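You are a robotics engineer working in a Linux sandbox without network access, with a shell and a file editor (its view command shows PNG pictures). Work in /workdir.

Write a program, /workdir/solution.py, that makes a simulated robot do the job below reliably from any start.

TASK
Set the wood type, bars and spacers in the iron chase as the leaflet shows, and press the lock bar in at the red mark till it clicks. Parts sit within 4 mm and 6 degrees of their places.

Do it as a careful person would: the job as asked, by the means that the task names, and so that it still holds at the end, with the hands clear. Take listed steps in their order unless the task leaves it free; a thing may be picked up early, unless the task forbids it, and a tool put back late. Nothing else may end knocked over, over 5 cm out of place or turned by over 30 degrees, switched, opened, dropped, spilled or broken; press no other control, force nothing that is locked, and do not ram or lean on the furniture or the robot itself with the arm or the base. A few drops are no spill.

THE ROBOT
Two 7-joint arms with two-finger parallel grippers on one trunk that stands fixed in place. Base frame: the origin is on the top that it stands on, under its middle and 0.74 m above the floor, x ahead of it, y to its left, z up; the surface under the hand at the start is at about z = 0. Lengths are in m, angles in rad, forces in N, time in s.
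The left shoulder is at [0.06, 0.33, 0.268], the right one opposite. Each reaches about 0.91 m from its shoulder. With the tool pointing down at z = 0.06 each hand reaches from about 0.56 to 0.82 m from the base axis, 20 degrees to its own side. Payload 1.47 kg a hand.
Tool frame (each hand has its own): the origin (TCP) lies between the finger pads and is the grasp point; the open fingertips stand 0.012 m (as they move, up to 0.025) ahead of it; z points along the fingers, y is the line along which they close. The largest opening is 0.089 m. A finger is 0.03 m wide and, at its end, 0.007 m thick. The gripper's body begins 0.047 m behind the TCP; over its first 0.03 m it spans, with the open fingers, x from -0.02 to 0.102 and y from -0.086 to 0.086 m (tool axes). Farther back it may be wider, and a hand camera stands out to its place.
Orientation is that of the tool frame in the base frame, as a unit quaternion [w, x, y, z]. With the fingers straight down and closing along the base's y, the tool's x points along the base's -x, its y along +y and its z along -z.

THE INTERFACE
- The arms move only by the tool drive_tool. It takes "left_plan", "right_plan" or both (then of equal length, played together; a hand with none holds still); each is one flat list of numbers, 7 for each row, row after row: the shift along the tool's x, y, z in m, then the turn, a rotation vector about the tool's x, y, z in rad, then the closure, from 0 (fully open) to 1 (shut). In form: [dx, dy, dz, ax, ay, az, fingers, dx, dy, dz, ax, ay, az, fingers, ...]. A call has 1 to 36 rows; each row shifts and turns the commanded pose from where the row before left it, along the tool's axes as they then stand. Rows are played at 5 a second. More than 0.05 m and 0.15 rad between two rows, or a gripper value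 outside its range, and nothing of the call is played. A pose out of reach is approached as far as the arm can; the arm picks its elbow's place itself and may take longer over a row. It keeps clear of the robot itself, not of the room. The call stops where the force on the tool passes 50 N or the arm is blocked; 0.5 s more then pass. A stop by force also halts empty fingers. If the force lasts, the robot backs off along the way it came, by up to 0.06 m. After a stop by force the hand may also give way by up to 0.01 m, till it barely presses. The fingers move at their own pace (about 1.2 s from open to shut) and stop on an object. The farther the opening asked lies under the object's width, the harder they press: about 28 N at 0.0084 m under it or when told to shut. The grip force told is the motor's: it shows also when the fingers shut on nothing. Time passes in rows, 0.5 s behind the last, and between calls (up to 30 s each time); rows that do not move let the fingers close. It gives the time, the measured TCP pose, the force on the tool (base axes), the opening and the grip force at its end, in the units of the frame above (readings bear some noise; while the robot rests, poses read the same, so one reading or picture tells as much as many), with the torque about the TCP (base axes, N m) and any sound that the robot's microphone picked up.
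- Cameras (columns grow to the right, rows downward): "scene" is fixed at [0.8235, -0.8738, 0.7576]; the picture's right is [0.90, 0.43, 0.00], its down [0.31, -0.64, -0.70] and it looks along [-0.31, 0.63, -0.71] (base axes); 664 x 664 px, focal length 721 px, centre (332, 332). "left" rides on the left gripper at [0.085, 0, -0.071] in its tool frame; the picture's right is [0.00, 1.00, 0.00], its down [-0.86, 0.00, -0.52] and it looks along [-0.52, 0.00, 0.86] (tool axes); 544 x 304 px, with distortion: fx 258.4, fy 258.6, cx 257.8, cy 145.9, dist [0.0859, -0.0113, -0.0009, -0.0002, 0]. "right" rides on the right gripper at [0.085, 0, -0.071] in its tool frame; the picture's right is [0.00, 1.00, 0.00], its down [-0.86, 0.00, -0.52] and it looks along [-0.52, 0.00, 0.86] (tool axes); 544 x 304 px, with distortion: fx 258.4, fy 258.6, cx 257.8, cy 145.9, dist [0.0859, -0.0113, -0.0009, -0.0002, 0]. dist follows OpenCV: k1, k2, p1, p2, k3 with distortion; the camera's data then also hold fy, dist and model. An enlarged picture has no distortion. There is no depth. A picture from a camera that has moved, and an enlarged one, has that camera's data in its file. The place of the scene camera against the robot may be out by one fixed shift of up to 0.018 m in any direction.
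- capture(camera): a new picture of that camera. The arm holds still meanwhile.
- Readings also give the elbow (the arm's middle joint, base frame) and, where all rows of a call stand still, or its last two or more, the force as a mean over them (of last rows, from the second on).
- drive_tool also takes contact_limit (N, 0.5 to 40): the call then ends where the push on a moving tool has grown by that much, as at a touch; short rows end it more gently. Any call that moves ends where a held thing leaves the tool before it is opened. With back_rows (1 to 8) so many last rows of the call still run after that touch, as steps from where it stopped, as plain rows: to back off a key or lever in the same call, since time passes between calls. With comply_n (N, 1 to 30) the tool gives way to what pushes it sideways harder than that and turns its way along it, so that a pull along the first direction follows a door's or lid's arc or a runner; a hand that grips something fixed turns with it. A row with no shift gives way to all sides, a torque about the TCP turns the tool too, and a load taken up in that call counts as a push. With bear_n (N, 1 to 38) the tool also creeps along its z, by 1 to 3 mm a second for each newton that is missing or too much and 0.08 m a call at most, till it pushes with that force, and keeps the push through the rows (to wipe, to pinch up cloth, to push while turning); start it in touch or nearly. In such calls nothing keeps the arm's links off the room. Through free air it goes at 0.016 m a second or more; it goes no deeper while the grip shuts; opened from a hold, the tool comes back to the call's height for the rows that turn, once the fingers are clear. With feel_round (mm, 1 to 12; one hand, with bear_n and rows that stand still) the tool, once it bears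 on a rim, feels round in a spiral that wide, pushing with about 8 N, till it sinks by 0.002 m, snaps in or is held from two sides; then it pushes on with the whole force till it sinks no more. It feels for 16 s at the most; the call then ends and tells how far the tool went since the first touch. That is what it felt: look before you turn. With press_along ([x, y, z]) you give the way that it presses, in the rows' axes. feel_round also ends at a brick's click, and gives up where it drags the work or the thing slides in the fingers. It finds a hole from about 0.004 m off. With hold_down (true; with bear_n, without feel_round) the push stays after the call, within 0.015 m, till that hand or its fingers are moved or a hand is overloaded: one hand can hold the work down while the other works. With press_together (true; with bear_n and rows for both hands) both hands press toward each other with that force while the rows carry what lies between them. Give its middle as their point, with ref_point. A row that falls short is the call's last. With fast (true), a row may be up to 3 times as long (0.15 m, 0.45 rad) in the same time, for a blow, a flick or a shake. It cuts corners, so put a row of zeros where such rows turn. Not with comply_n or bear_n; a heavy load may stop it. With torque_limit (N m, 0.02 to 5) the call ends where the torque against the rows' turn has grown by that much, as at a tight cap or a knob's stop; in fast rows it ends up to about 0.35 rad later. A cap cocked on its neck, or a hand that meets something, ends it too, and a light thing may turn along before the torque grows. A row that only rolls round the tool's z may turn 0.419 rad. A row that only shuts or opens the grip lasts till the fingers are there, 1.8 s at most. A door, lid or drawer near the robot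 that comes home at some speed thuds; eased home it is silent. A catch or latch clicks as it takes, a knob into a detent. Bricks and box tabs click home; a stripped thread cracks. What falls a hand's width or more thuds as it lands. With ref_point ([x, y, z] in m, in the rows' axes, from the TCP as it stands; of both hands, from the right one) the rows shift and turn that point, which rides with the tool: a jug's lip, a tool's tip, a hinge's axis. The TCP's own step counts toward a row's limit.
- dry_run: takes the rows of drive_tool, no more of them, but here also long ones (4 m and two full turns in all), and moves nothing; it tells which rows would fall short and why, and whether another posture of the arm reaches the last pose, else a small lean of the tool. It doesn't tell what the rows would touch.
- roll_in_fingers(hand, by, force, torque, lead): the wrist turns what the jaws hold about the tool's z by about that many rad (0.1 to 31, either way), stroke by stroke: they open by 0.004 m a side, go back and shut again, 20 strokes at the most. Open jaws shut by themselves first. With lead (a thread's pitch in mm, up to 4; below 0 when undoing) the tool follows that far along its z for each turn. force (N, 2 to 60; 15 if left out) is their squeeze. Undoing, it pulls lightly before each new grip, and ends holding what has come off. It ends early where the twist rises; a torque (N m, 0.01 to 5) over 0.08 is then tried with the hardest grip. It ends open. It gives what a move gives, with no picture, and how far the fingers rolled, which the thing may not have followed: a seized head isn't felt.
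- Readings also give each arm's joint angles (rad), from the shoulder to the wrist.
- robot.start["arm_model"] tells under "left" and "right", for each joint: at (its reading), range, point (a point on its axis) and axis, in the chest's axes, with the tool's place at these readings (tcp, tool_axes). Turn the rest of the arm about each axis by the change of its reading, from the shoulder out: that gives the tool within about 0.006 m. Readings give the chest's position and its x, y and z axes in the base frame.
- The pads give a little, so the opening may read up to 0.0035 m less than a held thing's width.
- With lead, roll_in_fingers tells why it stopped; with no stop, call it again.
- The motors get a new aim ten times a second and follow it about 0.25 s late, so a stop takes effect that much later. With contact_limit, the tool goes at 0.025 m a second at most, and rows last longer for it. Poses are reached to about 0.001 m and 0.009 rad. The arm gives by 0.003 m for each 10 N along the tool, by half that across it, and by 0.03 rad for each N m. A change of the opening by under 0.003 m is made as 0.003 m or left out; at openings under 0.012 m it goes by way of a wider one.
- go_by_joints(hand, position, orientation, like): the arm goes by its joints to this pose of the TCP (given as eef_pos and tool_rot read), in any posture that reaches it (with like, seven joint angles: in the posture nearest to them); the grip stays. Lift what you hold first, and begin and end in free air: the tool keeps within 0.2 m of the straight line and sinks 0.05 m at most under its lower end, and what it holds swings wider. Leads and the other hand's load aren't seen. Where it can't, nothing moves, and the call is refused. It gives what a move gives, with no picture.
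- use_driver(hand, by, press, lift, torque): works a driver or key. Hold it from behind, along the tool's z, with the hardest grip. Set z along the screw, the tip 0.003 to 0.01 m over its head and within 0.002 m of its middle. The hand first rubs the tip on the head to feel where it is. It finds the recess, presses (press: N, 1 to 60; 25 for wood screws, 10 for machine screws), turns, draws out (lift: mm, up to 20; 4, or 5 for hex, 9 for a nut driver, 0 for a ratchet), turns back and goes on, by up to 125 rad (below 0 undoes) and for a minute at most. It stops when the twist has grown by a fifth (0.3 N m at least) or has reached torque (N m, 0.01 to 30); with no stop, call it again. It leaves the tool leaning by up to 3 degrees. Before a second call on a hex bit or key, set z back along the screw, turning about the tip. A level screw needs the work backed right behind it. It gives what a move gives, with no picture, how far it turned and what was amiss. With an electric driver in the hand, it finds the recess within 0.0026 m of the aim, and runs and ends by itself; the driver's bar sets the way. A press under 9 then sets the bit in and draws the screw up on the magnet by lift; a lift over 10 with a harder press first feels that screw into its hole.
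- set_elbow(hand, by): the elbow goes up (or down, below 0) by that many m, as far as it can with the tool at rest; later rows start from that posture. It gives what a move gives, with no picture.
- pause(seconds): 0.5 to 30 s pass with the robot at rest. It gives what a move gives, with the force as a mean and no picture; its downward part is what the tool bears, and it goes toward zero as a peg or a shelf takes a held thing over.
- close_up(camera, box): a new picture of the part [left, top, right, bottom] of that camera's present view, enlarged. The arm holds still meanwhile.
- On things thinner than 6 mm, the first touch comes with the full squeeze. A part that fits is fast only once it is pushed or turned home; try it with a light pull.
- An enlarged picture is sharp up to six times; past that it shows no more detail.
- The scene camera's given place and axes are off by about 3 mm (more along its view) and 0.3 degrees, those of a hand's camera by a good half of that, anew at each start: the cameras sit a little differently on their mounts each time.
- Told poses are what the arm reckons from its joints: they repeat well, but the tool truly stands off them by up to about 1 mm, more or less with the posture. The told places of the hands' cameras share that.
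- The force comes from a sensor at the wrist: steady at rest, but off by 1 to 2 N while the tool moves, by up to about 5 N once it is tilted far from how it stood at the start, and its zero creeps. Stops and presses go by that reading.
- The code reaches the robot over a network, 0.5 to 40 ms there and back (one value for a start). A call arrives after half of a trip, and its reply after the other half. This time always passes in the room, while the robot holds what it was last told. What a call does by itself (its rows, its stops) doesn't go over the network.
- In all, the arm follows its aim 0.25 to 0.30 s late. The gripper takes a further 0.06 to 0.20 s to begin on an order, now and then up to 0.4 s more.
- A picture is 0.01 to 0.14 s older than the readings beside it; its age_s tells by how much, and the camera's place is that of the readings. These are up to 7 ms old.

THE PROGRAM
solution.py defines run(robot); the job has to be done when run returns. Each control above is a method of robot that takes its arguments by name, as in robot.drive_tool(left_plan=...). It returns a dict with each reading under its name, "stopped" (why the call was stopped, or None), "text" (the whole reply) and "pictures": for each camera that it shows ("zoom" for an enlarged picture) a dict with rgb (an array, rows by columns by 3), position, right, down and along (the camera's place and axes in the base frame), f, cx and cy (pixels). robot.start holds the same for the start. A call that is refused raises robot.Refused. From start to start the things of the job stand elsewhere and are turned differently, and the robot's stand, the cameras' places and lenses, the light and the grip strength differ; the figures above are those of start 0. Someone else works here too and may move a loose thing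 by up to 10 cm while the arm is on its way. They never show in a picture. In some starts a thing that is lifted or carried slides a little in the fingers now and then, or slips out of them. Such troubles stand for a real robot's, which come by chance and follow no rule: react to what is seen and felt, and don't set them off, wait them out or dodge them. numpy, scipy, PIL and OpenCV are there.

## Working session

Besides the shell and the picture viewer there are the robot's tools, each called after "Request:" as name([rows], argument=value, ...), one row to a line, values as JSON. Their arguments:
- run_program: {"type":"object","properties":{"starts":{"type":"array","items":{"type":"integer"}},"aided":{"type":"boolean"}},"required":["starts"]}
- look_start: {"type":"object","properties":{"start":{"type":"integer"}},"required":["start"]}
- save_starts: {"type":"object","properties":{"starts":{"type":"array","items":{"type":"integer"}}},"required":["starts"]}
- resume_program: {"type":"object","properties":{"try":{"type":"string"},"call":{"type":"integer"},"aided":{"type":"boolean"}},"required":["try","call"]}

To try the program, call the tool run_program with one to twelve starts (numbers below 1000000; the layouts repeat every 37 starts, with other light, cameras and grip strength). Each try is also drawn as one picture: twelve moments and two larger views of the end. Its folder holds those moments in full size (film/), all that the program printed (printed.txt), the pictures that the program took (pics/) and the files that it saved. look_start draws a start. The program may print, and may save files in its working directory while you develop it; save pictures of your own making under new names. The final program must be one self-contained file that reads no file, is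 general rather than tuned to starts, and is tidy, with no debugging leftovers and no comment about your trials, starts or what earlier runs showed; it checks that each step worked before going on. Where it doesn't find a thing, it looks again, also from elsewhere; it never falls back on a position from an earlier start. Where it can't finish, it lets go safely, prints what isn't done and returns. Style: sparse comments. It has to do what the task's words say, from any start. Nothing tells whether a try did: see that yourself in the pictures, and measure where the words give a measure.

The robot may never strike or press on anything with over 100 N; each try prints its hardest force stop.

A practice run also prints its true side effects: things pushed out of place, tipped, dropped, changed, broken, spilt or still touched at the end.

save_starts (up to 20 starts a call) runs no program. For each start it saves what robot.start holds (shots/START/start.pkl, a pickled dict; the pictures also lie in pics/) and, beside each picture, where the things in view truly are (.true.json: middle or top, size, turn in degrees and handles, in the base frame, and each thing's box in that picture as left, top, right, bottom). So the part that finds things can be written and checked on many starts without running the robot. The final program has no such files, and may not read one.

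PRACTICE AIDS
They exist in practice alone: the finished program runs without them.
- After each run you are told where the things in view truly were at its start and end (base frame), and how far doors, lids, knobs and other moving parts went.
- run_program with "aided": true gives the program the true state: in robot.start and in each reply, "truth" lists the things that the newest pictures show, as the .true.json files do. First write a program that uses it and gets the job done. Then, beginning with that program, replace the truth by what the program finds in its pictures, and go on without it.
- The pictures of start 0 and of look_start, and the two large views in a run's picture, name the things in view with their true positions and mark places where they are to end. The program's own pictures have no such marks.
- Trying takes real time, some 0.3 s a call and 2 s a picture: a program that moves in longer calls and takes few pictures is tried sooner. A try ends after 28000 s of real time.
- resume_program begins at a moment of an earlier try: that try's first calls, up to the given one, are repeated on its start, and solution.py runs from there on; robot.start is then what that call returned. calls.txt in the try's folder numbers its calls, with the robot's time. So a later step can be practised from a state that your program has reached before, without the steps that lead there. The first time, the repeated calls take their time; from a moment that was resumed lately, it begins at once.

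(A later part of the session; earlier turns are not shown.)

```bash
cd /workdir; cat src/60_bench.py src/70_grips.py
```

```text
# ---------------------------------------------------------------- the workplace

# What stands round the chase, in its frame.
TABLE = box([-900, -900, -60], [900, 900, -14])
BOARD = box([-390, -122, -14], [390, 152, -5])
FLOOR = box([-75, -81, -5], [75, 81, 0])
LEAFLET = moved(pose([0, 0.165, -0.014], [-37 * DEG, 0, 0]), [box([-135, 0, 0], [345, 150, 290])])
PAINTS = box([-900, 290, -14], [900, 900, 220])
FIXED = [TABLE, BOARD, FLOOR, PAINTS, *LEAFLET, *WALLS]

SIGHT = CAMERA_MOUNT[:3, :3] @ unit(np.array([0, -0.12, 1]))


def corners_of(boxes, grow=0.0):
    return np.vstack([apply(T, CORNERS * (half + grow)) for T, half in boxes])


class Bench:
    """Moves the hand about, takes its pictures and keeps what they tell of the things on the table."""

    def __init__(self, robot):
        self.robot, self.arm, self.eye = robot, Arm(robot, "right"), Eye()
        self.lens = robot.start["pictures"]["right"]
        self.chase, self.loose, self.set, self.held = None, [], {}, None

    @property
    def fixed(self):
        return [] if self.chase is None else moved(self.chase, FIXED)

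    def solids(self, but=None):
        return self.fixed + solids_of(part for part in [*self.loose, *self.set.values()] if part is not but)

    def in_chase(self, point):
        return np.all(np.abs(apply(inverse(self.chase), point)[..., :2]) < CHASE_BODY[1][:2], -1)

    def ground(self, point):
        """The height of what lies under a point."""
        x = apply(inverse(self.chase), point)[:2]
        tops = [T[2, 3] + half[2] for T, half in (TABLE, BOARD, FLOOR) if np.all(np.abs(x - T[:2, 3]) < half[:2])]
        return self.chase[2, 3] + max(tops, default=-14 * MM)

    def travel(self, goal):
        """Takes the hand over all that is known, no higher than it must, to a pose in free air."""
        arm, solids = self.arm, self.solids()
        body = hand_boxes(max(arm.opening, arm.asked)) + (self.held.solids if self.held else [])
        for rise in (0, 0.01, 0.02, 0.035, 0.06, 0.1, 0.15, 0.22):
            top = max(arm.aim[2, 3], goal[2, 3]) + rise
            up, over = (shifted(T, (top - T[2, 3]) * UP) for T in (arm.aim, goal))
            if all(clearance(moved(T, body), solids) > 5 * MM for T in arm.way(up, over, 0.015, True)):
                break
        rising = arm.way(arm.aim, up, 0.03) + [up] if top > arm.aim[2, 3] + MM else []
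        sinking = [over] + arm.way(over, goal, 0.03) if top > goal[2, 3] + MM else []
        if arm.play(rising + arm.way(up, over, 0.03, True) + sinking + [goal]):
            raise Trouble("the hand was stopped on its way")
        arm.arrive(goal)

    def shoot(self, points=None, masked=True):
        """An enlarged picture that holds the points, or the whole view."""
        lens = self.lens
        size = np.array(lens["rgb"].shape[1::-1])
        low, high = np.zeros(2), size
        if points is not None:
            seen = apply(inverse(self.arm.measured @ CAMERA_MOUNT @ self.eye.offset), points)
            rays = seen[:, :2] / np.maximum(seen[:, 2:], 0.01)
            bulge = 1 + lens["dist"][0] * np.minimum(np.sum(rays ** 2, 1, keepdims=True), 1.5)
            pixels = [lens["cx"], lens["cy"]] + lens["f"] * rays * bulge
            low, high = np.clip(pixels.min(0), 0, size - 50), np.clip(pixels.max(0), 50, size)
        reply = self.robot.close_up(camera="right", box=[int(x) for x in (*low, *high)])
        return Picture(reply["pictures"]["zoom"], self.eye, self.arm.measured[:3, 3], self.arm.opening, masked)

    def viewpoints(self, target, distance, heading, lean=0.0, offsets=((0, 0, 0),)):
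        """Tool poses, turned and leaning as near to the wish as may be, from which the camera sees the target."""
        solids = self.solids()
        options = product(np.arange(-180, 180, 20) * DEG, np.array([0, 15, 30, 42, -15, -30]) * DEG)
        for spin, tilt in sorted(options, key=lambda x: abs(x[0]) + 5 * abs(x[1] - lean)):
            R = pointing_down(heading + spin, tilt)
            eye = target - distance * R @ SIGHT
            poses = [pose(eye + offset - R @ CAMERA_MOUNT[:3, 3], R) for offset in offsets]
            if all(self.arm.posture(T) is not None and clearance(moved(T, hand_boxes(OPEN)), solids) > 0.02 for T in poses):
                return poses
        return []

    def views(self, poses, points=None):
        pictures = []
        self.arm.asked = OPEN
        for T in sorted(poses, key=lambda T: apart(T, self.arm.aim)[0]):
            self.travel(T)
            if T[2, 3] > 0.12 and not pictures:
                self.arm.straighten()
            pictures.append(self.shoot(points))
        return pictures

    def spot_chase(self):
        for x, y in ((0.47, 0.0), (0.42, 0.2), (0.42, -0.2), (0.3, 0.0)):
            middle = np.r_[self.arm.shoulder[:2] + (x, y), 0.027]
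            for picture in self.views(self.viewpoints(middle, 0.5, self.arm.azimuth(middle), 15 * DEG)):
                self.eye.balance(picture)
                ground = Ground(picture, middle, 0.5, lambda points: True, 2.5 * CELL)
                layers = [ground.layer("iron"), ground.layer("red")]
                for _, _, top in ground.search(["chase"], 5, layers, ground.layer("iron", 0.06) > 0.12, 0.65):
                    yield shifted(top, -RIM * UP)

    def find_chase(self):
        """Finds the chase, and learns from it and from the fingertips how the camera sits."""
        for self.chase in self.spot_chase():
            of_chase, heading = [], heading_of(self.chase)
            for spin, distance in ((0, 0.24), (0, 0.16), (90, 0.3), (180, 0.24), (-75, 0.32)):
                poses = self.viewpoints(apply(self.chase, RIM * UP), distance, heading + spin * DEG)
                of_chase += self.views(poses, corners_of(moved(self.chase, [CHASE_BODY]), 12 * MM))
            for T in self.viewpoints(apply(self.chase, [0, -0.25, 0]), 0.22, heading - 90 * DEG):
                self.travel(T)
            tips = [apply(self.arm.measured, [0, side * OPEN / 2, tip_ahead(OPEN)]) for side in (-1, 1)]
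            of_fingers = [self.shoot(tip + CORNERS * 20 * MM, masked=False) for tip in tips]
            self.eye.offset = np.eye(4)
            self.chase = calibrate(self.eye, self.chase, of_chase, of_fingers)
            if support(CHASE, self.chase, of_chase)[0] > 0.55 and self.feel_floor():
                return
        raise Trouble("the chase was not found")

    def feel_floor(self):
        """Touches the floor of the empty chase, and corrects its height and the camera's by that."""
        arm = self.arm
        arm.fingers(0)
        touch = pose(self.chase[:3, 3] + tip_ahead(0) * UP, pointing_down(heading_of(self.chase)))
        self.travel(shifted(touch, 0.025 * UP))
        felt = (not arm.creep(shifted(touch, 4 * MM * UP))) and arm.creep(shifted(touch, -4 * MM * UP), 0.7 * MM, 3.0)
        error = arm.measured[2, 3] - touch[2, 3]
        arm.line(shifted(touch, 0.03 * UP))
        if felt:
            self.chase = shifted(self.chase, error * UP)
            self.eye.offset = shifted(self.eye.offset, -error * CAMERA_MOUNT[2, :3])
        return felt

    def follow_chase(self, pictures, others=()):
        """Fits the chase anew; tells whether it is where it was thought to be, or nearly."""
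        others = solids_of([*self.loose, *self.set.values()]) + list(others)
        T = fit(CHASE, self.chase, pictures, (2, 1.5, 1, 0.8, 0.6), others, FLAT)
        if support(CHASE, T, pictures, others)[0] < 0.45:
            return False
        for part in self.set.values():
            part.T = T @ inverse(self.chase) @ part.T
        self.chase = T
        return True

    def laid_flat(self, part, pictures):
        """The part lying flat on what is under it, if the pictures bear that out."""
        T, kind = part.T, part.kind
        axis = np.abs(T[2, :3]).argmax()
        up, rise = T[:3, axis] * np.sign(T[2, axis]), self.ground(part.place) + kind.half[axis] - T[2, 3]
        if abs(rise) > 8 * MM or up[2] < np.cos(20 * DEG):
            return part
        others = near(part.place, self.solids(but=part), 0.11)
        T = pose(part.place + rise * UP, turn(unit(np.cross(up, UP)) * np.arccos(min(up[2], 1))) @ T[:3, :3])
        T = fit(kind.shape, T, pictures, (3, 2, 1.5, 1, 1), others, FLAT)
        flat = Part(kind, T, judge(kind, T, pictures, others))
        return flat if flat.score > part.score - 0.06 else part

    def look(self, target, heading, distance=0.22):
        """Looks at a place from two sides and renews what is known of the loose parts there."""
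        heading += np.pi * (abs(wrap(heading - heading_of(self.arm.aim))) > np.pi / 2)
        across = 0.27 * distance * np.array([-np.sin(heading), np.cos(heading), 0])
        pictures = self.views(self.viewpoints(target, distance, heading, 15 * DEG, (across, -across)))
        if not pictures:
            return []

        def in_view(part):
            return all(picture.shows(corners_of(part.solids)).mean() > 0.7 for picture in pictures)

        def wanted(points):
            return apply(inverse(self.chase), points)[..., 1] < 0.2

        middle = np.r_[target[:2], self.chase[2, 3] + 15 * MM]
        found = find_parts(pictures, middle, distance, self.fixed + solids_of(self.set.values()), wanted)
        self.loose = [part for part in self.loose if not in_view(part)]
        for part in found:
            rivals = [other for other in self.loose if clearance(part.solids, other.solids) < -4 * MM]
            if in_view(part) or not rivals:
                self.loose = [other for other in self.loose if other not in rivals]
                self.loose.append(self.laid_flat(part, pictures))
        return pictures

    def survey(self, places):
        for x, y in places:
            self.look(apply(self.chase, [x, y, 0]), heading_of(self.chase), 0.29)

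# ---------------------------------------------------------------- grips

X_AXIS, Y_AXIS = np.eye(3)[:2]
HOVER = 0.04
PAD = np.array(list(product(np.arange(-13, 14, 2), [0], -np.arange(2, 30, 2)))) * MM


class Grip:
    """A tool pose in a part's frame, with the width that the fingers hold."""

    def __init__(self, tip, x, z, width):
        self.T = pose(tip - tip_ahead(width) * z, np.column_stack([x, np.cross(z, x), z]))
        self.width = width


def backed(T, distance):
    return T @ pose([0, 0, -distance])


def setting_grip(kind, depth, side):
    """From above across the row, with the fingers clear of the side that goes against the neighbour."""
    along = 0 if kind.long else FINGER_HALF_WIDTH + 1.5 * MM - kind.half[0]
    return Grip(np.array([along, 0, kind.half[2] - depth]), side * X_AXIS, -UP, 2 * kind.solids[-1][1][1])


def rough_grips(part):
    """Grips for a part however it lies, as (cost, grip)."""
    (body, half), up = part.kind.solids[0], part.T[2, :3]
    for across, width in zip(np.eye(3), 2 * half):
        if abs(across @ up) > 0.4 or width > 0.06:
            continue
        down = unit(across * (across @ up) - up)
        aside, bottom = np.cross(across, down), np.abs(down) @ half
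        reach = np.abs(aside) @ half
        for lean, along, margin in product(np.array([0, 15, -15, 30, -30, 42, -42, 52, -52]) * DEG,
                                           np.array([0, 0.35, -0.35, 0.7, -0.7]) * reach, np.array([3, 7, 11]) * MM):
            z = turn(across * lean) @ down
            tip = body[:3, 3] + along * aside + (bottom - margin - FINGER_HALF_WIDTH * abs(np.sin(lean))) * down
            pad = tip - body[:3, 3] + PAD @ np.array([np.cross(across, z), across, z])
            touching = pad[np.all(np.abs(pad) < half, 1)]
            if len(touching) >= 16:
                cost = abs(lean) / 0.5 + 30 / len(touching) + np.linalg.norm(touching.mean(0)) / 0.02
                yield from ((cost, Grip(tip, side * np.cross(across, z), z, width)) for side in (1, -1))


def best_opening(bench, part, grip):
    """The opening that leaves the fingers most room on their way in, or None if there is too little."""
    tool = part.T @ grip.T
    if any(bench.arm.posture(T) is None for T in (tool, backed(tool, HOVER))):
        return None
    others = near(part.place, bench.solids(but=part), 0.2)
    if clearance(moved(tool, hand_boxes(grip.width)), others) < 1.5 * MM:
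        return None
    rooms = {}
    for opening in grip.width + np.array([18, 13, 9, 6]) * MM:
        hand = [solid for back in (0, HOVER / 2) for solid in moved(backed(tool, back), hand_boxes(opening))]
        rooms[opening] = min(clearance(hand, others), clearance(hand, part.solids) - MM)
        if rooms[opening] > 4 * MM:
            return opening
    opening = max(rooms, key=rooms.get)
    return opening if rooms[opening] > 1.5 * MM else None
```

```bash
cd /workdir; cat src/10_geometry.py src/20_arm.py src/30_picture.py
```

```text
"""Sets the OPEN STUDIO forme in the chase and presses the lock bar in."""
from functools import cached_property, lru_cache
from itertools import product

import cv2
import numpy as np
from scipy import ndimage
from scipy.spatial.transform import Rotation

MM = 0.001
DEG = np.pi / 180
UP = np.array([0.0, 0.0, 1.0])
CORNERS = np.array(list(product((-1, 1), repeat=3)))


class Trouble(Exception):
    """A step did not work."""


# ---------------------------------------------------------------- geometry

def turn(vector):
    return cv2.Rodrigues(np.asarray(vector, float))[0]


def turn_of(matrix):
    return Rotation.from_matrix(matrix[:3, :3]).as_rotvec()


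def pose(position=(0, 0, 0), rotation=(0, 0, 0)):
    T = np.eye(4)
    T[:3, :3] = rotation if np.ndim(rotation) == 2 else turn(rotation)
    T[:3, 3] = position
    return T


def inverse(T):
    return pose(-T[:3, :3].T @ T[:3, 3], T[:3, :3].T)


def apply(T, points):
    return np.asarray(points, float) @ T[:3, :3].T + T[:3, 3]


def shifted(T, by):
    return pose(T[:3, 3] + by, T[:3, :3])


def unit(v):
    return v / np.maximum(np.linalg.norm(v, axis=-1, keepdims=True), 1e-12)


def wrap(angle):
    return (angle + np.pi) % (2 * np.pi) - np.pi


def heading_of(T):
    return np.arctan2(T[1, 0], T[0, 0])


def tilt_of(T):
    return np.arccos(np.clip(T[2, 2], -1, 1))


def apart(A, B):
    return np.linalg.norm(A[:3, 3] - B[:3, 3]), np.linalg.norm(turn_of(inverse(A) @ B))


def pointing_down(heading, lean=0.0):
    """Tool axes with x along the heading and the fingers leaning that way."""
    return turn([0, 0, heading]) @ np.diag([1.0, -1.0, -1.0]) @ turn([0, lean, 0])


def box(low, high):
    """A box is (pose of its middle, half sizes); the corners are given in mm."""
    low, high = np.array(low) * MM, np.array(high) * MM
    return pose((low + high) / 2), np.abs(high - low) / 2


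def moved(T, boxes):
    return [(T @ B, half) for B, half in boxes]


def clearance(first, second):
    """Least gap between two sets of boxes along their separating axes; below 0 they overlap."""
    if not first or not second:
        return np.inf
    B, b = np.array([T for T, _ in second]), np.array([h for _, h in second])
    theirs = B[:, :3, :3].transpose(0, 2, 1)
    least = np.inf
    for A, a in first:
        ours = np.broadcast_to(A[:3, :3].T, theirs.shape)
        mixed = np.cross(ours[:, :, None], theirs[:, None]).reshape(-1, 9, 3)
        mixed = np.where(np.linalg.norm(mixed, axis=2, keepdims=True) > 0.05, unit(mixed), ours[:, :1])
        axes = np.concatenate([ours, theirs, mixed], 1)
        gap = (np.abs(np.einsum("nij,nj->ni", axes, B[:, :3, 3] - A[:3, 3])) - np.abs(axes @ A[:3, :3]) @ a
               - np.einsum("nij,nj->ni", np.abs(axes @ B[:, :3, :3]), b))
        least = min(least, gap.max(1).min())
    return least


def hidden(points, eye, boxes, grow=0.0):
    """Which of the points the boxes hide from the eye."""
    result = np.zeros(len(points), bool)
    for T, half in boxes:
        start = (points - T[:3, 3]) @ T[:3, :3]
        way = (eye - points) @ T[:3, :3] + 1e-12
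        a, b = (-half - grow - start) / way, (half + grow - start) / way
        enter, leave = np.minimum(a, b).max(1), np.maximum(a, b).min(1)
        result |= (enter < leave) & (leave > 0) & (enter < 1)
    return result


# ---------------------------------------------------------------- the arm

OPEN = 0.089
FINGER_HALF_WIDTH = 15.5 * MM
FINGER_THIN, FINGER_THICK, FINGER_STEP = 7 * MM, 14 * MM, 8.4 * MM
CAMERA_MOUNT = pose([0.085, 0, -0.071], turn([0, -0.5432, 0]) @ turn(np.pi / 2 * UP))


def tip_ahead(opening):
    """How far the fingertips stand ahead of the TCP; they swing on 55 mm links."""
    return np.sqrt(0.055 ** 2 - (opening / 2 - 0.0089) ** 2) - 0.03


def finger_boxes(opening):
    y, z, x = opening / 2 / MM, tip_ahead(opening) / MM, FINGER_HALF_WIDTH / MM
    steps = ((FINGER_THIN / MM, 0, 10), (FINGER_THICK / MM, FINGER_STEP / MM, 50), (24, 42, 62), (42, 58, 100))
    return [box([-x, side * y, z - back], [x, side * (y + thick), z - front])
            for side in (-1, 1) for thick, front, back in steps]


def hand_boxes(opening):
    return finger_boxes(opening) + [box([-40, -60, -260], [45, 60, -55]), box([0, -20, -110], [104, 20, -47])]


class Arm:
    """Moves one hand and keeps track of the pose that it was last told."""

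    def __init__(self, robot, side):
        self.robot, self.side, self.reply = robot, side, robot.start
        model = robot.start["arm_model"][side]
        chest = pose(robot.start["chest position"], np.array(robot.start["chest axes"]).T)
        self.zero, self.limits = np.array(model["at"]), np.array(model["range"])
        self.points, self.axes = apply(chest, model["point"]), np.array(model["axis"]) @ chest[:3, :3].T
        self.tool = chest @ pose(model["tcp"], np.array(model["tool_axes"]).T)
        self.shoulder = self.points[0]
        self.aim, self.asked = self.measured, self.opening

    def read(self, name):
        return np.array(self.reply[f"{self.side}_{name}"], float)

    @property
    def measured(self):
        return pose(self.read("eef_pos"), Rotation.from_quat(np.roll(self.read("tool_rot"), -1)).as_matrix())

    @property
    def opening(self):
        return float(self.read("grip_width"))

    def azimuth(self, point):
        return np.arctan2(point[1] - self.shoulder[1], point[0] - self.shoulder[0])

    def forward(self, q):
        T, points, axes = np.eye(4), [], []
        for point, axis, angle in zip(self.points, self.axes, q - self.zero):
            points.append(apply(T, point))
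            axes.append(T[:3, :3] @ axis)
            R = turn(axis * angle)
            T = T @ pose(point - R @ point, R)
        return T @ self.tool, np.array(points), np.array(axes)

    def posture(self, T):
        """Joint angles for a tool pose with the elbow up, or None if they are not comfortable."""
        back = T[:3, 3] - 0.247 * T[:3, 2] - self.shoulder
        wrist = back - 0.076 * unit(back - (back @ T[:3, 2]) * T[:3, 2])
        if not 0.12 < np.linalg.norm(wrist) < 0.655:
            return None
        azimuth = np.arctan2(back[1], back[0])
        q = np.array([azimuth, 0.4, 0, 1.7, 0, 1.0, wrap(azimuth - self.twist_and_lean(T)[0])])
        free = [0, 1, 3, 4, 5, 6]
        for _ in range(30):
            now, points, axes = self.forward(q)
            error = np.r_[T[:3, 3] - now[:3, 3], 0.3 * cv2.Rodrigues(T[:3, :3] @ now[:3, :3].T)[0].ravel()]
            if np.linalg.norm(error) < 0.0005:
                margin = np.array([0.2, 0.2, 0.2, 0.06, 0.2, 0.2, 0.2])
                inside = np.all((q > self.limits[:, 0] + margin) & (q < self.limits[:, 1] - margin))
                return q if inside and q[3] > 0.5 and abs(q[4]) < 1.7 else None
            J = np.hstack([np.cross(axes, now[:3, 3] - points), 0.3 * axes])[free].T
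            step = J.T @ np.linalg.solve(J @ J.T + 1e-5 * np.eye(6), error)
            q[free] += step * min(1, 0.5 / np.abs(step).max())
        return None

    @staticmethod
    def twist_and_lean(T):
        """Splits an orientation into a heading and the lean (a rotation vector) that follows it."""
        axis = np.cross(-UP, T[:3, 2])
        lean = unit(axis) * np.arccos(np.clip(-T[2, 2], -1, 1))
        return heading_of(turn(-lean) @ T[:3, :3]), lean

    def winding(self, T, q):
        """How far the wrist is wound at a pose, given joint angles near it."""
        near = 0.0 if q is None else q[6]
        return near + wrap(self.azimuth(T[:3, 3]) - self.twist_and_lean(T)[0] - near)

    def way(self, start, goal, step, wind=False):
        """Poses along a straight line; with wind the wrist turns the way that its range allows."""
        (h0, lean0), (h1, lean1) = self.twist_and_lean(start), self.twist_and_lean(goal)
        spin = wrap(h1 - h0)
        if wind:
            swing = self.azimuth(goal[:3, 3]) - self.azimuth(start[:3, 3])
            spin = swing - self.winding(goal, self.posture(goal)) + self.winding(start, self.read("joint angles"))
        way = goal[:3, 3] - start[:3, 3]
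        count = int(np.ceil(max(np.linalg.norm(way) / step, (abs(spin) + np.linalg.norm(lean1 - lean0)) / 0.13, 1)))
        return [pose(start[:3, 3] + t * way, turn(lean0 + t * (lean1 - lean0)) @ pointing_down(h0 + t * spin))
                for t in np.arange(1, count + 1) / count]

    def play(self, poses, **options):
        """Drives through the poses; tells whether a call was stopped."""
        closure = float(np.clip(1 - self.asked / OPEN, 0, 1))
        while poses:
            poses = self.way(self.aim, poses[0], 0.045) + poses[1:]
            chunk, poses, plan = poses[:36], poses[36:], []
            for before, after in zip([self.aim] + chunk, chunk):
                row = inverse(before) @ after
                plan += [*row[:3, 3], *turn_of(row), closure]
            self.reply = self.robot.drive_tool(**{f"{self.side}_plan": [float(x) for x in plan]}, **options)
            stopped = bool(self.reply["stopped"])
            self.settle(chunk[-1], stopped)
            if stopped:
                return True
        return False

    def settle(self, told, stopped):
        # The arm scatters round its aim, so single readings correct the aim only in part.
        now = self.measured
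        distance, angle = apart(told, now)
        shift = 1.0 if stopped or distance > 1.5 * MM else 0.3
        twist = 1.0 if angle > 0.011 else 0.3
        self.aim = pose(told[:3, 3] + shift * (now[:3, 3] - told[:3, 3]),
                        told[:3, :3] @ turn(twist * turn_of(inverse(told) @ now)))

    def line(self, *goals, step=0.04, **options):
        poses = [self.aim]
        for goal in goals:
            poses += self.way(poses[-1], goal, step)
        return self.play(poses[1:], **options)

    def creep(self, goal, step=3 * MM, limit=4.0):
        """A straight move that ends at a touch; tells whether there was one."""
        return self.line(goal, step=step, contact_limit=limit)

    def arrive(self, goal):
        """Makes up for what a move in free air fell short."""
        for _ in range(3):
            distance, angle = apart(self.measured, goal)
            if distance < 1.5 * MM and angle < 0.7 * DEG:
                return
            self.line(goal, goal, step=0.01)
        if distance > 4 * MM or angle > 2 * DEG:
            raise Trouble("the arm does not reach its aim")

    def fingers(self, opening):
        self.asked = float(np.clip(opening, 0, OPEN))
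        self.play([self.aim])

    def straighten(self):
        """Brings the elbow back up when it has drifted; the hand must be well clear of everything."""
        goal, q = self.aim, self.posture(self.aim)
        if q is None or np.abs(q - self.read("joint angles")).max() < 0.8:
            return
        try:
            self.reply = self.robot.go_by_joints(
                hand=self.side, position=goal[:3, 3].tolist(), like=q.tolist(),
                orientation=np.roll(Rotation.from_matrix(goal[:3, :3]).as_quat(), 1).tolist())
        except self.robot.Refused:
            return
        self.settle(goal, bool(self.reply["stopped"]))

# ---------------------------------------------------------------- pictures

class Eye:
    """What is learnt about the hand camera: how it sits on its mount, and how it shows the bare table."""

    def __init__(self):
        self.offset, self.white = np.eye(4), np.zeros(3, np.float32)

    def balance(self, picture):
        logs = np.log(cv2.GaussianBlur(picture.values, (0, 0), 1.5))[picture.free > 0]
        bright = logs[logs.mean(1) >= np.median(logs.mean(1))]
        warmth = bright[:, 0] - bright[:, 2]
        self.white = np.median(bright[warmth <= np.median(warmth)], 0)


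def ramp(x, none, full):
    return np.clip((x - none) / (full - none), 0, 1)


def sample(layer, pixels):
    if pixels.ndim == 2:
        return sample(layer, pixels[None])[0]
    return cv2.remap(layer, pixels.astype(np.float32), None, cv2.INTER_LINEAR, borderMode=cv2.BORDER_REPLICATE)


class Picture:
    def __init__(self, shot, eye, tcp, opening, masked=True):
        axes = Rotation.from_matrix(np.column_stack([shot["right"], shot["down"], shot["along"]])).as_matrix()
        self.tool = pose(tcp, axes @ CAMERA_MOUNT[:3, :3].T)
        self.f, self.middle = shot["f"], np.array([shot["cx"], shot["cy"]]) - 0.5
        self.rgb, self.eye, self.opening = np.asarray(shot["rgb"], np.uint8), eye, opening
        self.fingers = moved(self.tool, finger_boxes(opening)) if masked else []

    @property
    def camera(self):
        return self.tool @ CAMERA_MOUNT @ self.eye.offset

    @property
    def origin(self):
        return self.camera[:3, 3]

    def pixels(self, points):
        seen = apply(inverse(self.camera), points)
        return self.middle + self.f * seen[..., :2] / np.maximum(seen[..., 2:], 0.01)

    def lift(self, pixels, height):
        """Where the rays of the pixels meet a level plane."""
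        rays = np.c_[(pixels - self.middle) / self.f, np.ones(len(pixels))] @ self.camera[:3, :3].T
        return self.origin + rays * (height - self.origin[2]) / np.minimum(rays[:, 2:], -0.05)

    def shows(self, points):
        pixels = self.pixels(points)
        inside = np.all((pixels > 1) & (pixels < np.array(self.rgb.shape[1::-1]) - 2), -1)
        return inside & (self.read(self.free, points) > 0.99)

    def read(self, layer, points):
        return sample(layer, self.pixels(points))

    @cached_property
    def free(self):
        """1 where the fingers do not cover the picture."""
        free = np.ones(self.rgb.shape[:2], np.float32)
        for T, half in self.fingers:
            corners = self.pixels(apply(T, CORNERS * (half + 1.5 * MM)))
            cv2.fillConvexPoly(free, cv2.convexHull(np.clip(corners, -20000, 20000).astype(np.int32)), 0)
        return free

    @cached_property
    def values(self):
        return self.rgb.astype(np.float32) + 6

    @cached_property
    def layers(self):
        """How much each pixel looks like each material."""
        logs = np.log(cv2.GaussianBlur(self.values, (0, 0), 0.6)) - self.eye.white
        light, red, yellow = logs.mean(2), logs[..., 0] - logs[..., 1], logs[..., 1] - logs[..., 2]
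        grey = ramp(red, 0.21, 0.13) * ramp(yellow, 0.24, 0.13)
        pale = ramp(yellow, 0.08, 0.16) * ramp(red, 0.28, 0.2) * ramp(yellow - red, 0, 0.05) * ramp(light, -1.35, -1.1)
        return {
            "ink": grey * ramp(light, -0.65, -1.0),
            "iron": grey * ramp(light, -0.5, -0.8),
            "amber": ramp(red, 0.16, 0.23) * ramp(yellow, 0.28, 0.4) * ramp(yellow - red, -0.02, 0.08),
            "brown": (ramp(light, -0.55, -0.8) * ramp(red, 0.11, 0.17) * ramp(yellow - red, 0.16, 0.07)
                      * ramp(red - yellow, 0.35, 0.25)),
            "red": ramp(red - yellow, 0.22, 0.4),
            "pale": pale,
            "sheen": light + 0.4 * ramp(yellow, 0.05, 0.18)}
```

```bash
cd /workdir; cat src/40_fit.py src/45_things.py src/50_find.py
```

```text
# ---------------------------------------------------------------- fitting shapes to pictures

class Shape:
    """Edges of a thing, each with the change of colour that is met on crossing it inward."""

    def __init__(self, solids, *edges):
        self.solids = solids
        rows = [row for group in edges for row in group]
        self.points, self.along, self.inward, self.normals, self.change = (np.array(x, float) for x in zip(*rows))


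def edge(a, b, inward, normals, change, spacing):
    length = np.linalg.norm(b - a)
    count = max(1, int(length / (spacing * MM)))
    return [(a + (b - a) * (i + 0.5) / count, (b - a) / length, inward, normals, change) for i in range(count)]


def silhouette(solid, change, spacing=3):
    (T, half), axes, rows = solid, np.eye(3), []
    for i, a, b in product(range(3), (-1, 1), (-1, 1)):
        first, second = a * axes[i - 1], b * axes[i - 2]
        middle, reach = T[:3, 3] + (first + second) * half, axes[i] * (half - MM)
        rows += edge(middle - reach, middle + reach, -first - second, (first, second), change, spacing)
    return rows


def outline(corners, height, change, spacing=3, rim=False):
    """A level polygon (mm) with its inside on the left; a rim counts only where it hides its wall."""
    corners, rows = np.c_[corners, np.full(len(corners), height)] * MM, []
    for a, b in zip(corners, np.roll(corners, -1, 0)):
        inward = np.cross(UP, unit(b - a))
        rows += edge(a, b, inward, (UP, inward if rim else -UP), change, spacing)
    return rows


def rectangle(left, front, right, back):
    return [(left, front), (right, front), (right, back), (left, back)]


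def edges_seen(picture, shape, T, reach, others=()):
    """For each edge point in view: its place, the way across it, how far off it is seen, and how clearly."""
    R, origin = T[:3, :3], picture.origin
    points = apply(T, shape.points)
    facing = np.einsum("nkj,nj->nk", shape.normals, (points - origin) @ R) < 0
    keep = (facing[:, 0] != facing[:, 1]) & picture.shows(points)
    keep[keep] = ~hidden(points[keep], origin, moved(T, shape.solids) + list(others), -0.2 * MM)
    points, along, change = points[keep], shape.along[keep] @ R.T, shape.change[keep]
    if not len(points):
        return points, points, np.zeros(0), np.zeros(0)
    across = unit(np.cross(points - origin, along))
    across *= np.sign(np.sum(across * (shape.inward[keep] @ R.T), 1) + 1e-12)[:, None]
    pixel = np.linalg.norm(points - origin, axis=1).mean() / picture.f
    reach = max(reach, 1.5 * pixel)
    steps, step = np.linspace(-2 * reach, 2 * reach, 41, retstep=True)
    middle = picture.pixels(points)
    aside, ahead = (picture.pixels(points + MM * way) - middle for way in (across, along))
    lines = middle[:, None] + steps[:, None] / MM * aside[:, None]
    profile = sum(sample(picture.values, lines + k * ahead[:, None]) for k in (-0.7, 0, 0.7))
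    blur = max(0.7 * pixel / step, 1.0)
    smooth, level = (cv2.GaussianBlur(profile, (0, 1), width, borderType=cv2.BORDER_REPLICATE) for width in (blur, 5 * blur))
    slope = np.gradient(smooth, axis=1) * 2.5 * blur / level
    strength = np.where(change.any(1)[:, None], np.einsum("nsc,nc->ns", slope, change), np.linalg.norm(slope, axis=2))
    before, here, after = strength[:, :-2], strength[:, 1:-1], strength[:, 2:]
    merit = np.where((here > before) & (here >= after), here, 0) * np.exp(-0.5 * (steps[1:-1] / reach) ** 2)
    best = np.arange(len(points)), merit.argmax(1)
    a, b, c = before[best], here[best], after[best]
    offset = steps[1:-1][best[1]] + step * np.clip(0.5 * (a - c) / np.minimum(a - 2 * b + c, -1e-9), -1, 1)
    return points, across, offset, np.clip(merit[best] / 0.12, 0, 1)


def trust(offset, clearness, reach):
    return np.sqrt(clearness / (1 + (offset / (0.5 * reach)) ** 2))


def fingertips(opening):
    y, z, x, rows = opening / 2, tip_ahead(opening) - 2 * MM, FINGER_HALF_WIDTH + 0.2 * MM, []
    for side in (-1, 1):
        rows += edge(np.array([-11 * MM, side * y, z]), np.array([11 * MM, side * y, z]), (0, side, 0), (UP, -UP), DARKER, 0.7)
        rows += edge(np.array([x, side * (y + 3 * MM), z]), np.array([x, side * (y + 6 * MM), z]), (-1, 0, 0), (UP, -UP), DARKER, 0.15)
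    return Shape([], rows)


def calibrate(eye, T, of_chase, of_fingers):
    """Fits the camera's seat on the hand together with the place of the chase."""
    def rows_of(picture, shape, at, reach, weight):
        points, across, offset, clearness = edges_seen(picture, shape, at, reach * MM)
        way, ray = across @ picture.camera[:3, :3], apply(inverse(picture.camera), points)
        own = np.c_[across, np.cross(points - T[:3, 3], across)[:, 2]] * (at is T)
        return weight * np.c_[own, -way, np.cross(way, ray), offset] * trust(offset, clearness, reach * MM)[:, None]

    stages = [(CHASE_OUTSIDE, r) for r in (12, 9, 6, 5, 4, 3, 2, 1.5)] + [(CHASE, r) for r in (1.5, 1.5, 1, 0.8, 0.6, 0.6, 0.6)]
    for shape, reach in stages:
        firm = np.r_[0.01, 0.01, 0.01, 0.001, np.repeat([0.1, 0.3], 3) * max(reach, 1) ** 2]
        rows = [np.c_[np.diag(firm), -firm * np.r_[0, 0, 0, 0, eye.offset[:3, 3], turn_of(eye.offset)]]]
        rows += [rows_of(picture, shape, T, reach, 1) for picture in of_chase]
        rows += [rows_of(picture, fingertips(picture.opening), picture.tool, min(reach, 3), 3) for picture in of_fingers]
        rows = np.vstack(rows)
        x = np.linalg.lstsq(rows[:, :-1], rows[:, -1], rcond=None)[0]
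        T = pose(T[:3, 3] + x[:3], turn(x[3] * UP) @ T[:3, :3])
        eye.offset = eye.offset @ pose(x[4:7], x[7:])
    return T


FREE, LEVEL, FLAT = np.zeros((0, 6)), np.eye(6)[3:5], np.eye(6)[2:5]


def fit(shape, T, pictures, reaches, others=(), held=FREE):
    """Moves a pose till the shape's edges lie on those in the pictures, but not along the held twists."""
    firm = np.vstack([np.diag(np.repeat([0.3, 0.01], 3)), 100 * held])
    for reach in reaches:
        rows = [np.c_[firm, np.zeros(len(firm))]]
        for picture in pictures:
            points, across, offset, clearness = edges_seen(picture, shape, T, reach * MM, others)
            rows.append(np.c_[across, np.cross(points - T[:3, 3], across), offset]
                        * trust(offset, clearness, reach * MM)[:, None])
        rows = np.vstack(rows)
        x = np.linalg.lstsq(rows[:, :-1], rows[:, -1], rcond=None)[0]
        T = pose(T[:3, 3] + x[:3], turn(x[3:]) @ T[:3, :3])
    return T


def support(shape, T, pictures, others=(), reach=1.0):
    """The share of the edges in view that the pictures show where they should be, and their number."""
    found = [edges_seen(picture, shape, T, reach * MM, others)[2:] for picture in pictures]
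    offset, clearness = (np.concatenate(x) for x in zip(*found))
    hits = np.minimum(2 * clearness, 1) * np.exp(-0.5 * (offset / (0.8 * reach * MM)) ** 2)
    return hits.sum() / max(len(hits), 1), len(hits)

# ---------------------------------------------------------------- the things of the job

ANY, LIGHTER, DARKER, IRON = (0, 0, 0), (0.3, 0.6, 0.1), (-0.3, -0.6, -0.1), (-0.3, -1, 0.9)
INKED, AMBER, BROWN, RED = (-0.7, -0.3, 0), (0.7, 0, -0.7), (0.4, -0.4, -0.6), (0.5, -0.9, 0)

# The chase's frame lies on the middle of its floor: x along the rows, y away from the red mark.
RIM, HALF_ROW, HALF_DEPTH = 13 * MM, 75 * MM, 81 * MM
CHASE_BODY = box([-89, -95, -5], [89, 95, 13])
WALLS = [box([-89, -95, -5], [-75, 95, 13]), box([75, -95, -5], [89, 95, 13]),
         box([-89, -95, -5], [89, -81, 13]), box([-89, 81, -5], [89, 95, 13])]
CHASE_OUTSIDE = Shape(WALLS, silhouette(CHASE_BODY, IRON, 4))
CHASE = Shape(WALLS, [row for row in silhouette(CHASE_BODY, DARKER, 4) if row[0][2] > 0],
              outline(rectangle(-75, -81, 75, 81), 0, LIGHTER, 4),
              outline(rectangle(-75, -81, 75, 81), 13, LIGHTER, 4, rim=True),
              outline(rectangle(-40.3, -92.3, 40.3, -83.7), 13, RED))

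# Width of each block and the mirrored face of its letter as seen from above, in mm.
TYPE = {
    "O": (26.8, "0,20.7 -3.9,20.3 -7.7,18.6 -10.3,15.4 -11.5,11 -11.5,-11 -10.3,-15.4 -7.7,-18.6 -3.9,-20.3 0,-20.7 "
                "3.9,-20.3 7.7,-18.6 10.3,-15.4 11.5,-11 11.5,11 10.3,15.4 7.7,18.6 3.9,20.3 | "
                "0,13.4 1.7,12.6 2.3,10.5 2.3,-10.5 1.7,-12.6 0,-13.4 -1.7,-12.6 -2.3,-10.5 -2.3,10.5 -1.7,12.6"),
    "P": (26.8, "-1.7,20.7 -6.1,19.7 -9,17.6 -10.9,13.6 -11.4,10.4 -11.4,5.9 -10.2,0.3 -8.6,-2 -6.1,-3.5 -2,-4.2 "
                "2.2,-4.2 2.2,-20.7 11.4,-20.7 11.4,20.7 | 2.2,13.2 2.2,3.2 -0.8,3.5 -2.1,5.5 -2.1,10.7 -0.8,12.9"),
    "E": (23.2, "9.7,20.7 -9,20.7 -9,12.9 0.2,12.9 0.2,4.5 -8.6,4.5 -8.6,-3.2 0.2,-3.2 0.2,-12.8 -9.7,-12.8 "
                "-9.7,-20.7 9.7,-20.7"),
    "N": (27.0, "-11.5,20.7 -11.5,-20.7 -2.3,-20.7 2.2,-1 2.6,-20.7 11.5,-20.7 11.5,20.7 2.3,20.7 -2.2,1 -2.6,20.7"),
    "S": (26.6, "1.7,20.7 -2.2,20.6 -7,19.1 -9.8,16 -10.9,12.4 -11,8.8 -1.8,8.8 -1.7,12.1 0.3,13.4 2.3,12 2,9.6 "
                "-6.9,1.3 -10.3,-3.2 -11.4,-6.7 -11.3,-11.1 -9.6,-16.6 -7,-19.3 -2.2,-20.7 4.3,-20.2 7.9,-18.6 "
                "10.4,-15.4 11.3,-11.2 11.3,-5.3 2.4,-5.3 2.3,-11.8 0,-13.5 -2.1,-12 -2.2,-8 1.2,-3.4 7.1,1.6 "
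                "10.1,5.2 11.2,8.5 11.1,12.6 9.5,16.9 6.5,19.5"),
    "T": (24.7, "10.3,20.7 -10.3,20.7 -10.3,12.9 -4.7,12.9 -4.7,-20.7 4.7,-20.7 4.7,12.9 10.3,12.9"),
    "U": (26.7, "-11.4,20.7 -11.4,-10.8 -10.5,-14.8 -7.9,-18.5 -4.2,-20.3 0,-20.7 4.2,-20.3 7.9,-18.5 10.5,-14.8 "
                "11.4,-10.8 11.4,20.7 2.4,20.7 2.4,-10.7 1.6,-12.7 0,-13.3 -1.6,-12.7 -2.4,-10.7 -2.4,20.7"),
    "D": (27.1, "11.6,20.7 -2.6,20.7 -6.1,19.9 -9,18.2 -10.8,15.4 -11.6,11.5 -11.6,-11.5 -10.6,-15.4 -8.6,-18.4 "
                "-6.1,-19.9 -2.6,-20.7 11.6,-20.7 | 2.3,13.5 2.3,-13.5 -0.8,-13.3 -2.3,-11.3 -2.3,11.3 -0.8,13.3"),
    "I": (14.0, "-4.5,20.7 -4.5,-20.7 4.5,-20.7 4.5,20.7"),
}


def skin(solid, spacing=4 * MM):
    """Points spread over the faces of a box, with the faces' normals."""
    (T, half), points, normals = solid, [], []
    for i, side in product(range(3), (-1, 1)):
        ticks = [np.linspace(2 * MM - h, h - 2 * MM, max(2, int(2 * h / spacing))) for h in half]
        ticks[i] = [side * half[i]]
        face = list(product(*ticks))
        points += face
        normals += [side * np.eye(3)[i]] * len(face)
    return apply(T, points), np.array(normals)


class Kind:
    """A sort of part, in a frame at its middle whose axes are those of the chase once it is set."""

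    def __init__(self, name, size):
        self.name, self.size, self.half = name, np.array(size) * MM, np.array(size) * MM / 2
        self.letter, self.long, self.two_way = name in TYPE, size[0] > 100, name not in tuple("PESTUD")
        x, y, z = np.array(size) / 2
        body = box([-x, -y, -z], [x, y, z])
        self.solids = [body]
        if self.letter:
            self.face = [np.array([xy.split(",") for xy in loop.split()], float) for loop in TYPE[name][1].split("|")]
            body = box([-x, -y, -z], [x, y, z - 3])
            relief = box([*self.face[0].min(0), z - 3], [*self.face[0].max(0), z])
            self.shape = Shape([body, relief], silhouette(body, AMBER),
                               *(outline(loop, z, INKED, 2.5) for loop in self.face))
            self.grid = np.array(list(product(np.arange(-x + 0.3, x, 0.8), np.arange(-y + 0.3, y, 0.8), [z]))) * MM
            self.inked = self.inks(self.grid[:, 0], self.grid[:, 1])
        elif name == "lock":
            self.solids = [box([-x, -y, -z], [x, y, 13 - z]), box([-40, -6, 13 - z], [40, 6, z])]
            body = self.solids[1]
            self.shape = Shape(self.solids, silhouette(body, RED, 2), outline(rectangle(-x, -y, x, y), 13 - z, ANY, 4))
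        else:
            self.shape = Shape(self.solids, silhouette(body, BROWN if self.long else ANY),
                               outline(rectangle(-x, -y, x, y), z, ANY, 6 if self.long else 3))
        self.material = {"spacer": "pale", "bar": "brown", "lock": "red"}.get(name, "amber")
        self.skin = skin(body)

    def inks(self, x, y):
        """How much ink the letter's face has at these places."""
        sheet = np.zeros((400, 400), np.float32)
        cv2.fillPoly(sheet, [np.round(loop * 5 + 200).astype(np.int32) for loop in self.face], 1)
        return ndimage.map_coordinates(cv2.blur(sheet, (5, 5)), [y / MM * 5 + 200, x / MM * 5 + 200], order=1)


KINDS = {name: Kind(name, (width, 45, 23)) for name, (width, _) in TYPE.items()}
KINDS.update(spacer=Kind("spacer", (21, 45, 17)), bar=Kind("bar", (148, 16, 17)), lock=Kind("lock", (148, 20, 22)))

# ---------------------------------------------------------------- finding things

CELL = 2 * MM
HALF_TURN = pose(rotation=np.pi * UP)


class Part:
    def __init__(self, kind, T, score=1.0):
        self.kind, self.T, self.score = kind, T, score

    @property
    def place(self):
        return self.T[:3, 3]

    @property
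    def solids(self):
        return moved(self.T, self.kind.solids)


def solids_of(parts):
    return [solid for part in parts for solid in part.solids]


def near(point, boxes, distance):
    return [(T, half) for T, half in boxes
            if np.linalg.norm(np.maximum(np.abs((point - T[:3, 3]) @ T[:3, :3]) - half, 0)) < distance]


def stencil_axes(reach, angle, cell=CELL):
    """The x and y, in mm, of a square stencil's cells in a frame turned by the angle."""
    y, x = np.mgrid[-reach:reach + 1, -reach:reach + 1] * cell / MM
    return x * np.cos(angle) + y * np.sin(angle), y * np.cos(angle) - x * np.sin(angle)


def within(x, y, half_x, half_y):
    return ramp(np.abs(x), half_x + 1, half_x - 1) * ramp(np.abs(y), half_y + 1, half_y - 1)


def contrast(plus, minus):
    return plus / plus.sum() - minus / minus.sum()


def stencil(name, angle):
    """The kernels, one a layer, that answer to a thing seen from above."""
    if name in TYPE:
        x, y = stencil_axes(16, angle)
        ink = KINDS[name].inks(x * MM, y * MM)
        return [contrast(ink, within(x, y, KINDS[name].half[0] / MM + 3, 25.5) * (1 - ink))]
    if name == "spacer":
        x, y = stencil_axes(14, angle)
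        down, right = np.gradient(within(x, y, 10.5, 22.5))
        total, inside = np.hypot(down, right).sum(), within(x, y, 6, 18)
        return [down / total, right / total, -0.7 * inside / inside.sum()]
    if name == "chase":
        x, y = stencil_axes(32, angle, 2.5 * CELL)
        body, mark = within(x, y, 89, 95), within(x, y + 88, 40, 6)
        return [contrast(body - within(x, y, 75, 81), within(x, y, 105, 111) - within(x, y, 93, 99)), 0.5 * mark / mark.sum()]
    length, width = {"bar": (74, 8), "lock": (40, 6), "block": (12, 21)}[name]
    x, y = stencil_axes(max(length, width) // 2 + 8, angle)
    ends = within(x, y, length + 9, width) - within(x, y, length + 2, width)
    flanks = within(x, y, length, width + 10) - within(x, y, length, width + 4)
    return [contrast(within(x, y, length, width), ends / ends.sum() + flanks / flanks.sum())]


@lru_cache(None)
def stencils(names, step):
    labels = [(name, angle * DEG) for name in names
              for angle in range(0, 360 if name in ("P", "E", "T", "U", "chase") else 180, step)]
    return labels, np.array([stencil(*label) for label in labels], np.float32)


class Ground:
    """A picture laid out on a level plane round a point."""

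    def __init__(self, picture, middle, radius, wanted, cell=CELL):
        ticks = np.arange(-radius, radius, cell)
        x, y = np.meshgrid(middle[0] + ticks, middle[1] + ticks)
        points = np.dstack([x, y, np.full_like(x, middle[2])])
        seen = picture.shows(points)
        crop = (ndimage.find_objects(seen.astype(np.uint8)) or [np.s_[:2, :2]])[0]
        self.picture, self.points, self.seen, self.cell = picture, points[crop], seen[crop], cell
        self.wanted = self.seen & wanted(self.points)
        self.blur = 0.4 * cell * picture.f / np.linalg.norm(middle - picture.origin)

    def layer(self, name, width=0.0):
        values = self.picture.read(cv2.GaussianBlur(self.picture.layers[name], (0, 0), self.blur), self.points)
        return ndimage.gaussian_filter(values * self.seen, width / self.cell)

    def search(self, names, step, layers, allowed, least):
        """The local best matches of the things' stencils as (score, name, pose), the best first."""
        labels, kernels = stencils(tuple(names), step)
        reach = kernels.shape[-1] // 2
        padded = np.pad(np.array(layers, np.float32), ((0, 0), (reach, reach), (reach, reach)))
        windows = np.lib.stride_tricks.sliding_window_view(padded, kernels.shape[1:])[0]
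        best, which = np.zeros(self.seen.shape), np.zeros(self.seen.shape, int)
        cells = np.argwhere(allowed & self.wanted)
        for first in range(0, len(cells), 300):
            at = tuple(cells[first:first + 300].T)
            scores = windows[at].reshape(len(at[0]), -1) @ kernels.reshape(len(labels), -1).T
            best[at], which[at] = scores.max(1), scores.argmax(1)
        tops = zip(*np.nonzero((best > least) & (best == ndimage.maximum_filter(best, 9))))
        found = [(best[at], labels[which[at]][0], pose(self.points[at], labels[which[at]][1] * UP)) for at in tops]
        return sorted(found, key=lambda seed: -seed[0])

    def seeds(self):
        layer = self.layer
        slope = np.array(np.gradient(layer("sheen"))) * ndimage.binary_erosion(self.seen)
        slope /= np.hypot(np.hypot(*slope), 0.05)
        return (self.search(TYPE, 10, [layer("ink")], (layer("amber", 12 * MM) > 0.02) & (layer("ink", 8 * MM) > 0.15), 0.4)
                + self.search(["bar"], 3, [layer("brown")], layer("brown", 3 * MM) > 0.6, 0.45)
                + self.search(["lock"], 5, [layer("red")], layer("red", 2 * MM) > 0.5, 0.45)
                + self.search(["spacer"], 6, [*slope, np.hypot(*slope)], layer("pale", 6 * MM) > 0.8, 0.3)[:5])


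def likeness(kind, T, pictures, others):
    """How well the pictures show this letter's face at the pose; None if the face is turned away."""
    points, scores = apply(T, kind.grid), []
    for picture in pictures:
        keep = picture.shows(points) & ~hidden(points, picture.origin, others, -0.2 * MM)
        if keep.mean() > 0.7 and unit(picture.origin - T[:3, 3]) @ T[:3, 2] > 0.35:
            red, inked = picture.read(picture.values, points[keep])[:, 0], kind.inked[keep]
            ink = ramp(red / np.percentile(red, 25), 2.3, 1.1)
            scores.append(np.mean((ink - ink.mean()) * (inked - inked.mean())) / (ink.std() * inked.std() + 0.003))
    return np.mean(scores) if scores else None


def colouring(kind, T, pictures, others):
    """The share of the part's faces in view that have its colour."""
    points, normals, values = apply(T, kind.skin[0]), kind.skin[1] @ T[:3, :3].T, [np.zeros(1)]
    for picture in pictures:
        keep = (np.sum(unit(picture.origin - points) * normals, 1) > 0.3) & picture.shows(points)
        keep[keep] = ~hidden(points[keep], picture.origin, moved(T, kind.shape.solids) + others, -0.2 * MM)
        if keep.any():
            values.append(picture.read(picture.layers[kind.material], points[keep]))
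    return np.concatenate(values).mean() if len(values) > 1 else 0.5


def judge(kind, T, pictures, others=()):
    """A score from 0 to 1 for the claim that such a part lies at the pose."""
    others = near(T[:3, 3], others, 0.11)
    share, count = support(kind.shape, T, pictures, others)
    looks = likeness(kind, T, pictures, others) if kind.letter else None
    looks = colouring(kind, T, pictures, others) if looks is None else looks
    return min(share, looks + 0.1) * min(1.0, count / (0.3 * len(kind.shape.points)))


def read_letter(kind, T, pictures, others):
    """Which letter the block at the pose is and which way round, judged in the picture that shows it best."""
    def sharpness(picture):
        ray = picture.origin - T[:3, 3]
        return picture.shows(apply(T, kind.grid)).mean() ** 4 * picture.f * (ray @ T[:3, 2]) / (ray @ ray)

    best = [max(pictures, key=sharpness)]
    seen = fit(kind.shape, T, best, (1.5, 1), others)
    claims = [(KINDS[name], flip) for name in TYPE for flip in (np.eye(4), HALF_TURN)[:1 if KINDS[name].two_way else 2]]
    claims.sort(key=lambda claim: -(likeness(claim[0], seen @ claim[1], best, others) or 0))
    scores = [likeness(kind, fit(kind.shape, seen @ flip, best, (1.5, 1), others), best, others) or 0
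              for kind, flip in claims[:3]]
    kind, flip = claims[np.argmax(scores)]
    return kind, T @ flip


def showing(kind, T, pictures):
    return [picture for picture in pictures if picture.shows(apply(T, kind.shape.points)).mean() > 0.3]


def settle(kind, T, pictures, others, reaches=(4, 3, 2, 1.5, 1)):
    """Refines a guess, reading a letter anew, and scores it."""
    others = near(T[:3, 3], others, 0.11)
    T = fit(kind.shape, T, pictures, reaches, others)
    if kind.letter and likeness(kind, T, pictures, others) is not None:
        kind, T = read_letter(kind, T, pictures, others)
        T = fit(kind.shape, T, pictures, (1.5, 1, 1), others)
    return Part(kind, T, judge(kind, T, pictures, others))


def grow(kind, top, picture, pictures, others):
    """Makes a part of a seed, whose height one picture leaves open."""
    T = fit(kind.shape, shifted(top, -kind.half[2] * UP), [picture], (5, 4, 3), near(top[:3, 3], others, 0.11), LEVEL)
    pictures, ray = showing(kind, T, pictures), unit(T[:3, 3] - picture.origin)
    if not pictures:
        return Part(kind, T, 0.0)
    tries = [shifted(T, ray * (height - T[2, 3]) / ray[2]) for height in top[2, 3] - kind.half[2] + np.arange(-12, 13, 4) * MM]
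    T = max(tries, key=lambda T: support(kind.shape, T, pictures, reach=2.5)[0])
    return settle(kind, T, pictures, others)


def find_parts(pictures, middle, radius, fixed, wanted):
    """The parts that the pictures show round a point, apart from the fixed solids."""
    parts = []
    seeds = [(seed, picture) for picture in pictures for seed in Ground(picture, middle, radius, wanted).seeds()]
    for (_, name, top), picture in sorted(seeds, key=lambda x: (x[0][1] == "spacer", -x[0][0])):
        sure = [part for part in parts if part.score > 0.72]
        if near(top[:3, 3] - 5 * MM * UP, solids_of(sure) + fixed, 3 * MM):
            continue
        part = grow(KINDS[name], top, picture, pictures, solids_of(sure) + fixed)
        rivals = [other for other in parts if clearance(part.solids, other.solids) < -4 * MM]
        least = 0.68 if name == "spacer" else 0.45
        if part.score > max([least] + [other.score for other in rivals]) and clearance(part.solids, fixed) > -5 * MM:
            parts = [other for other in parts if other not in rivals] + [part]
    return parts
```

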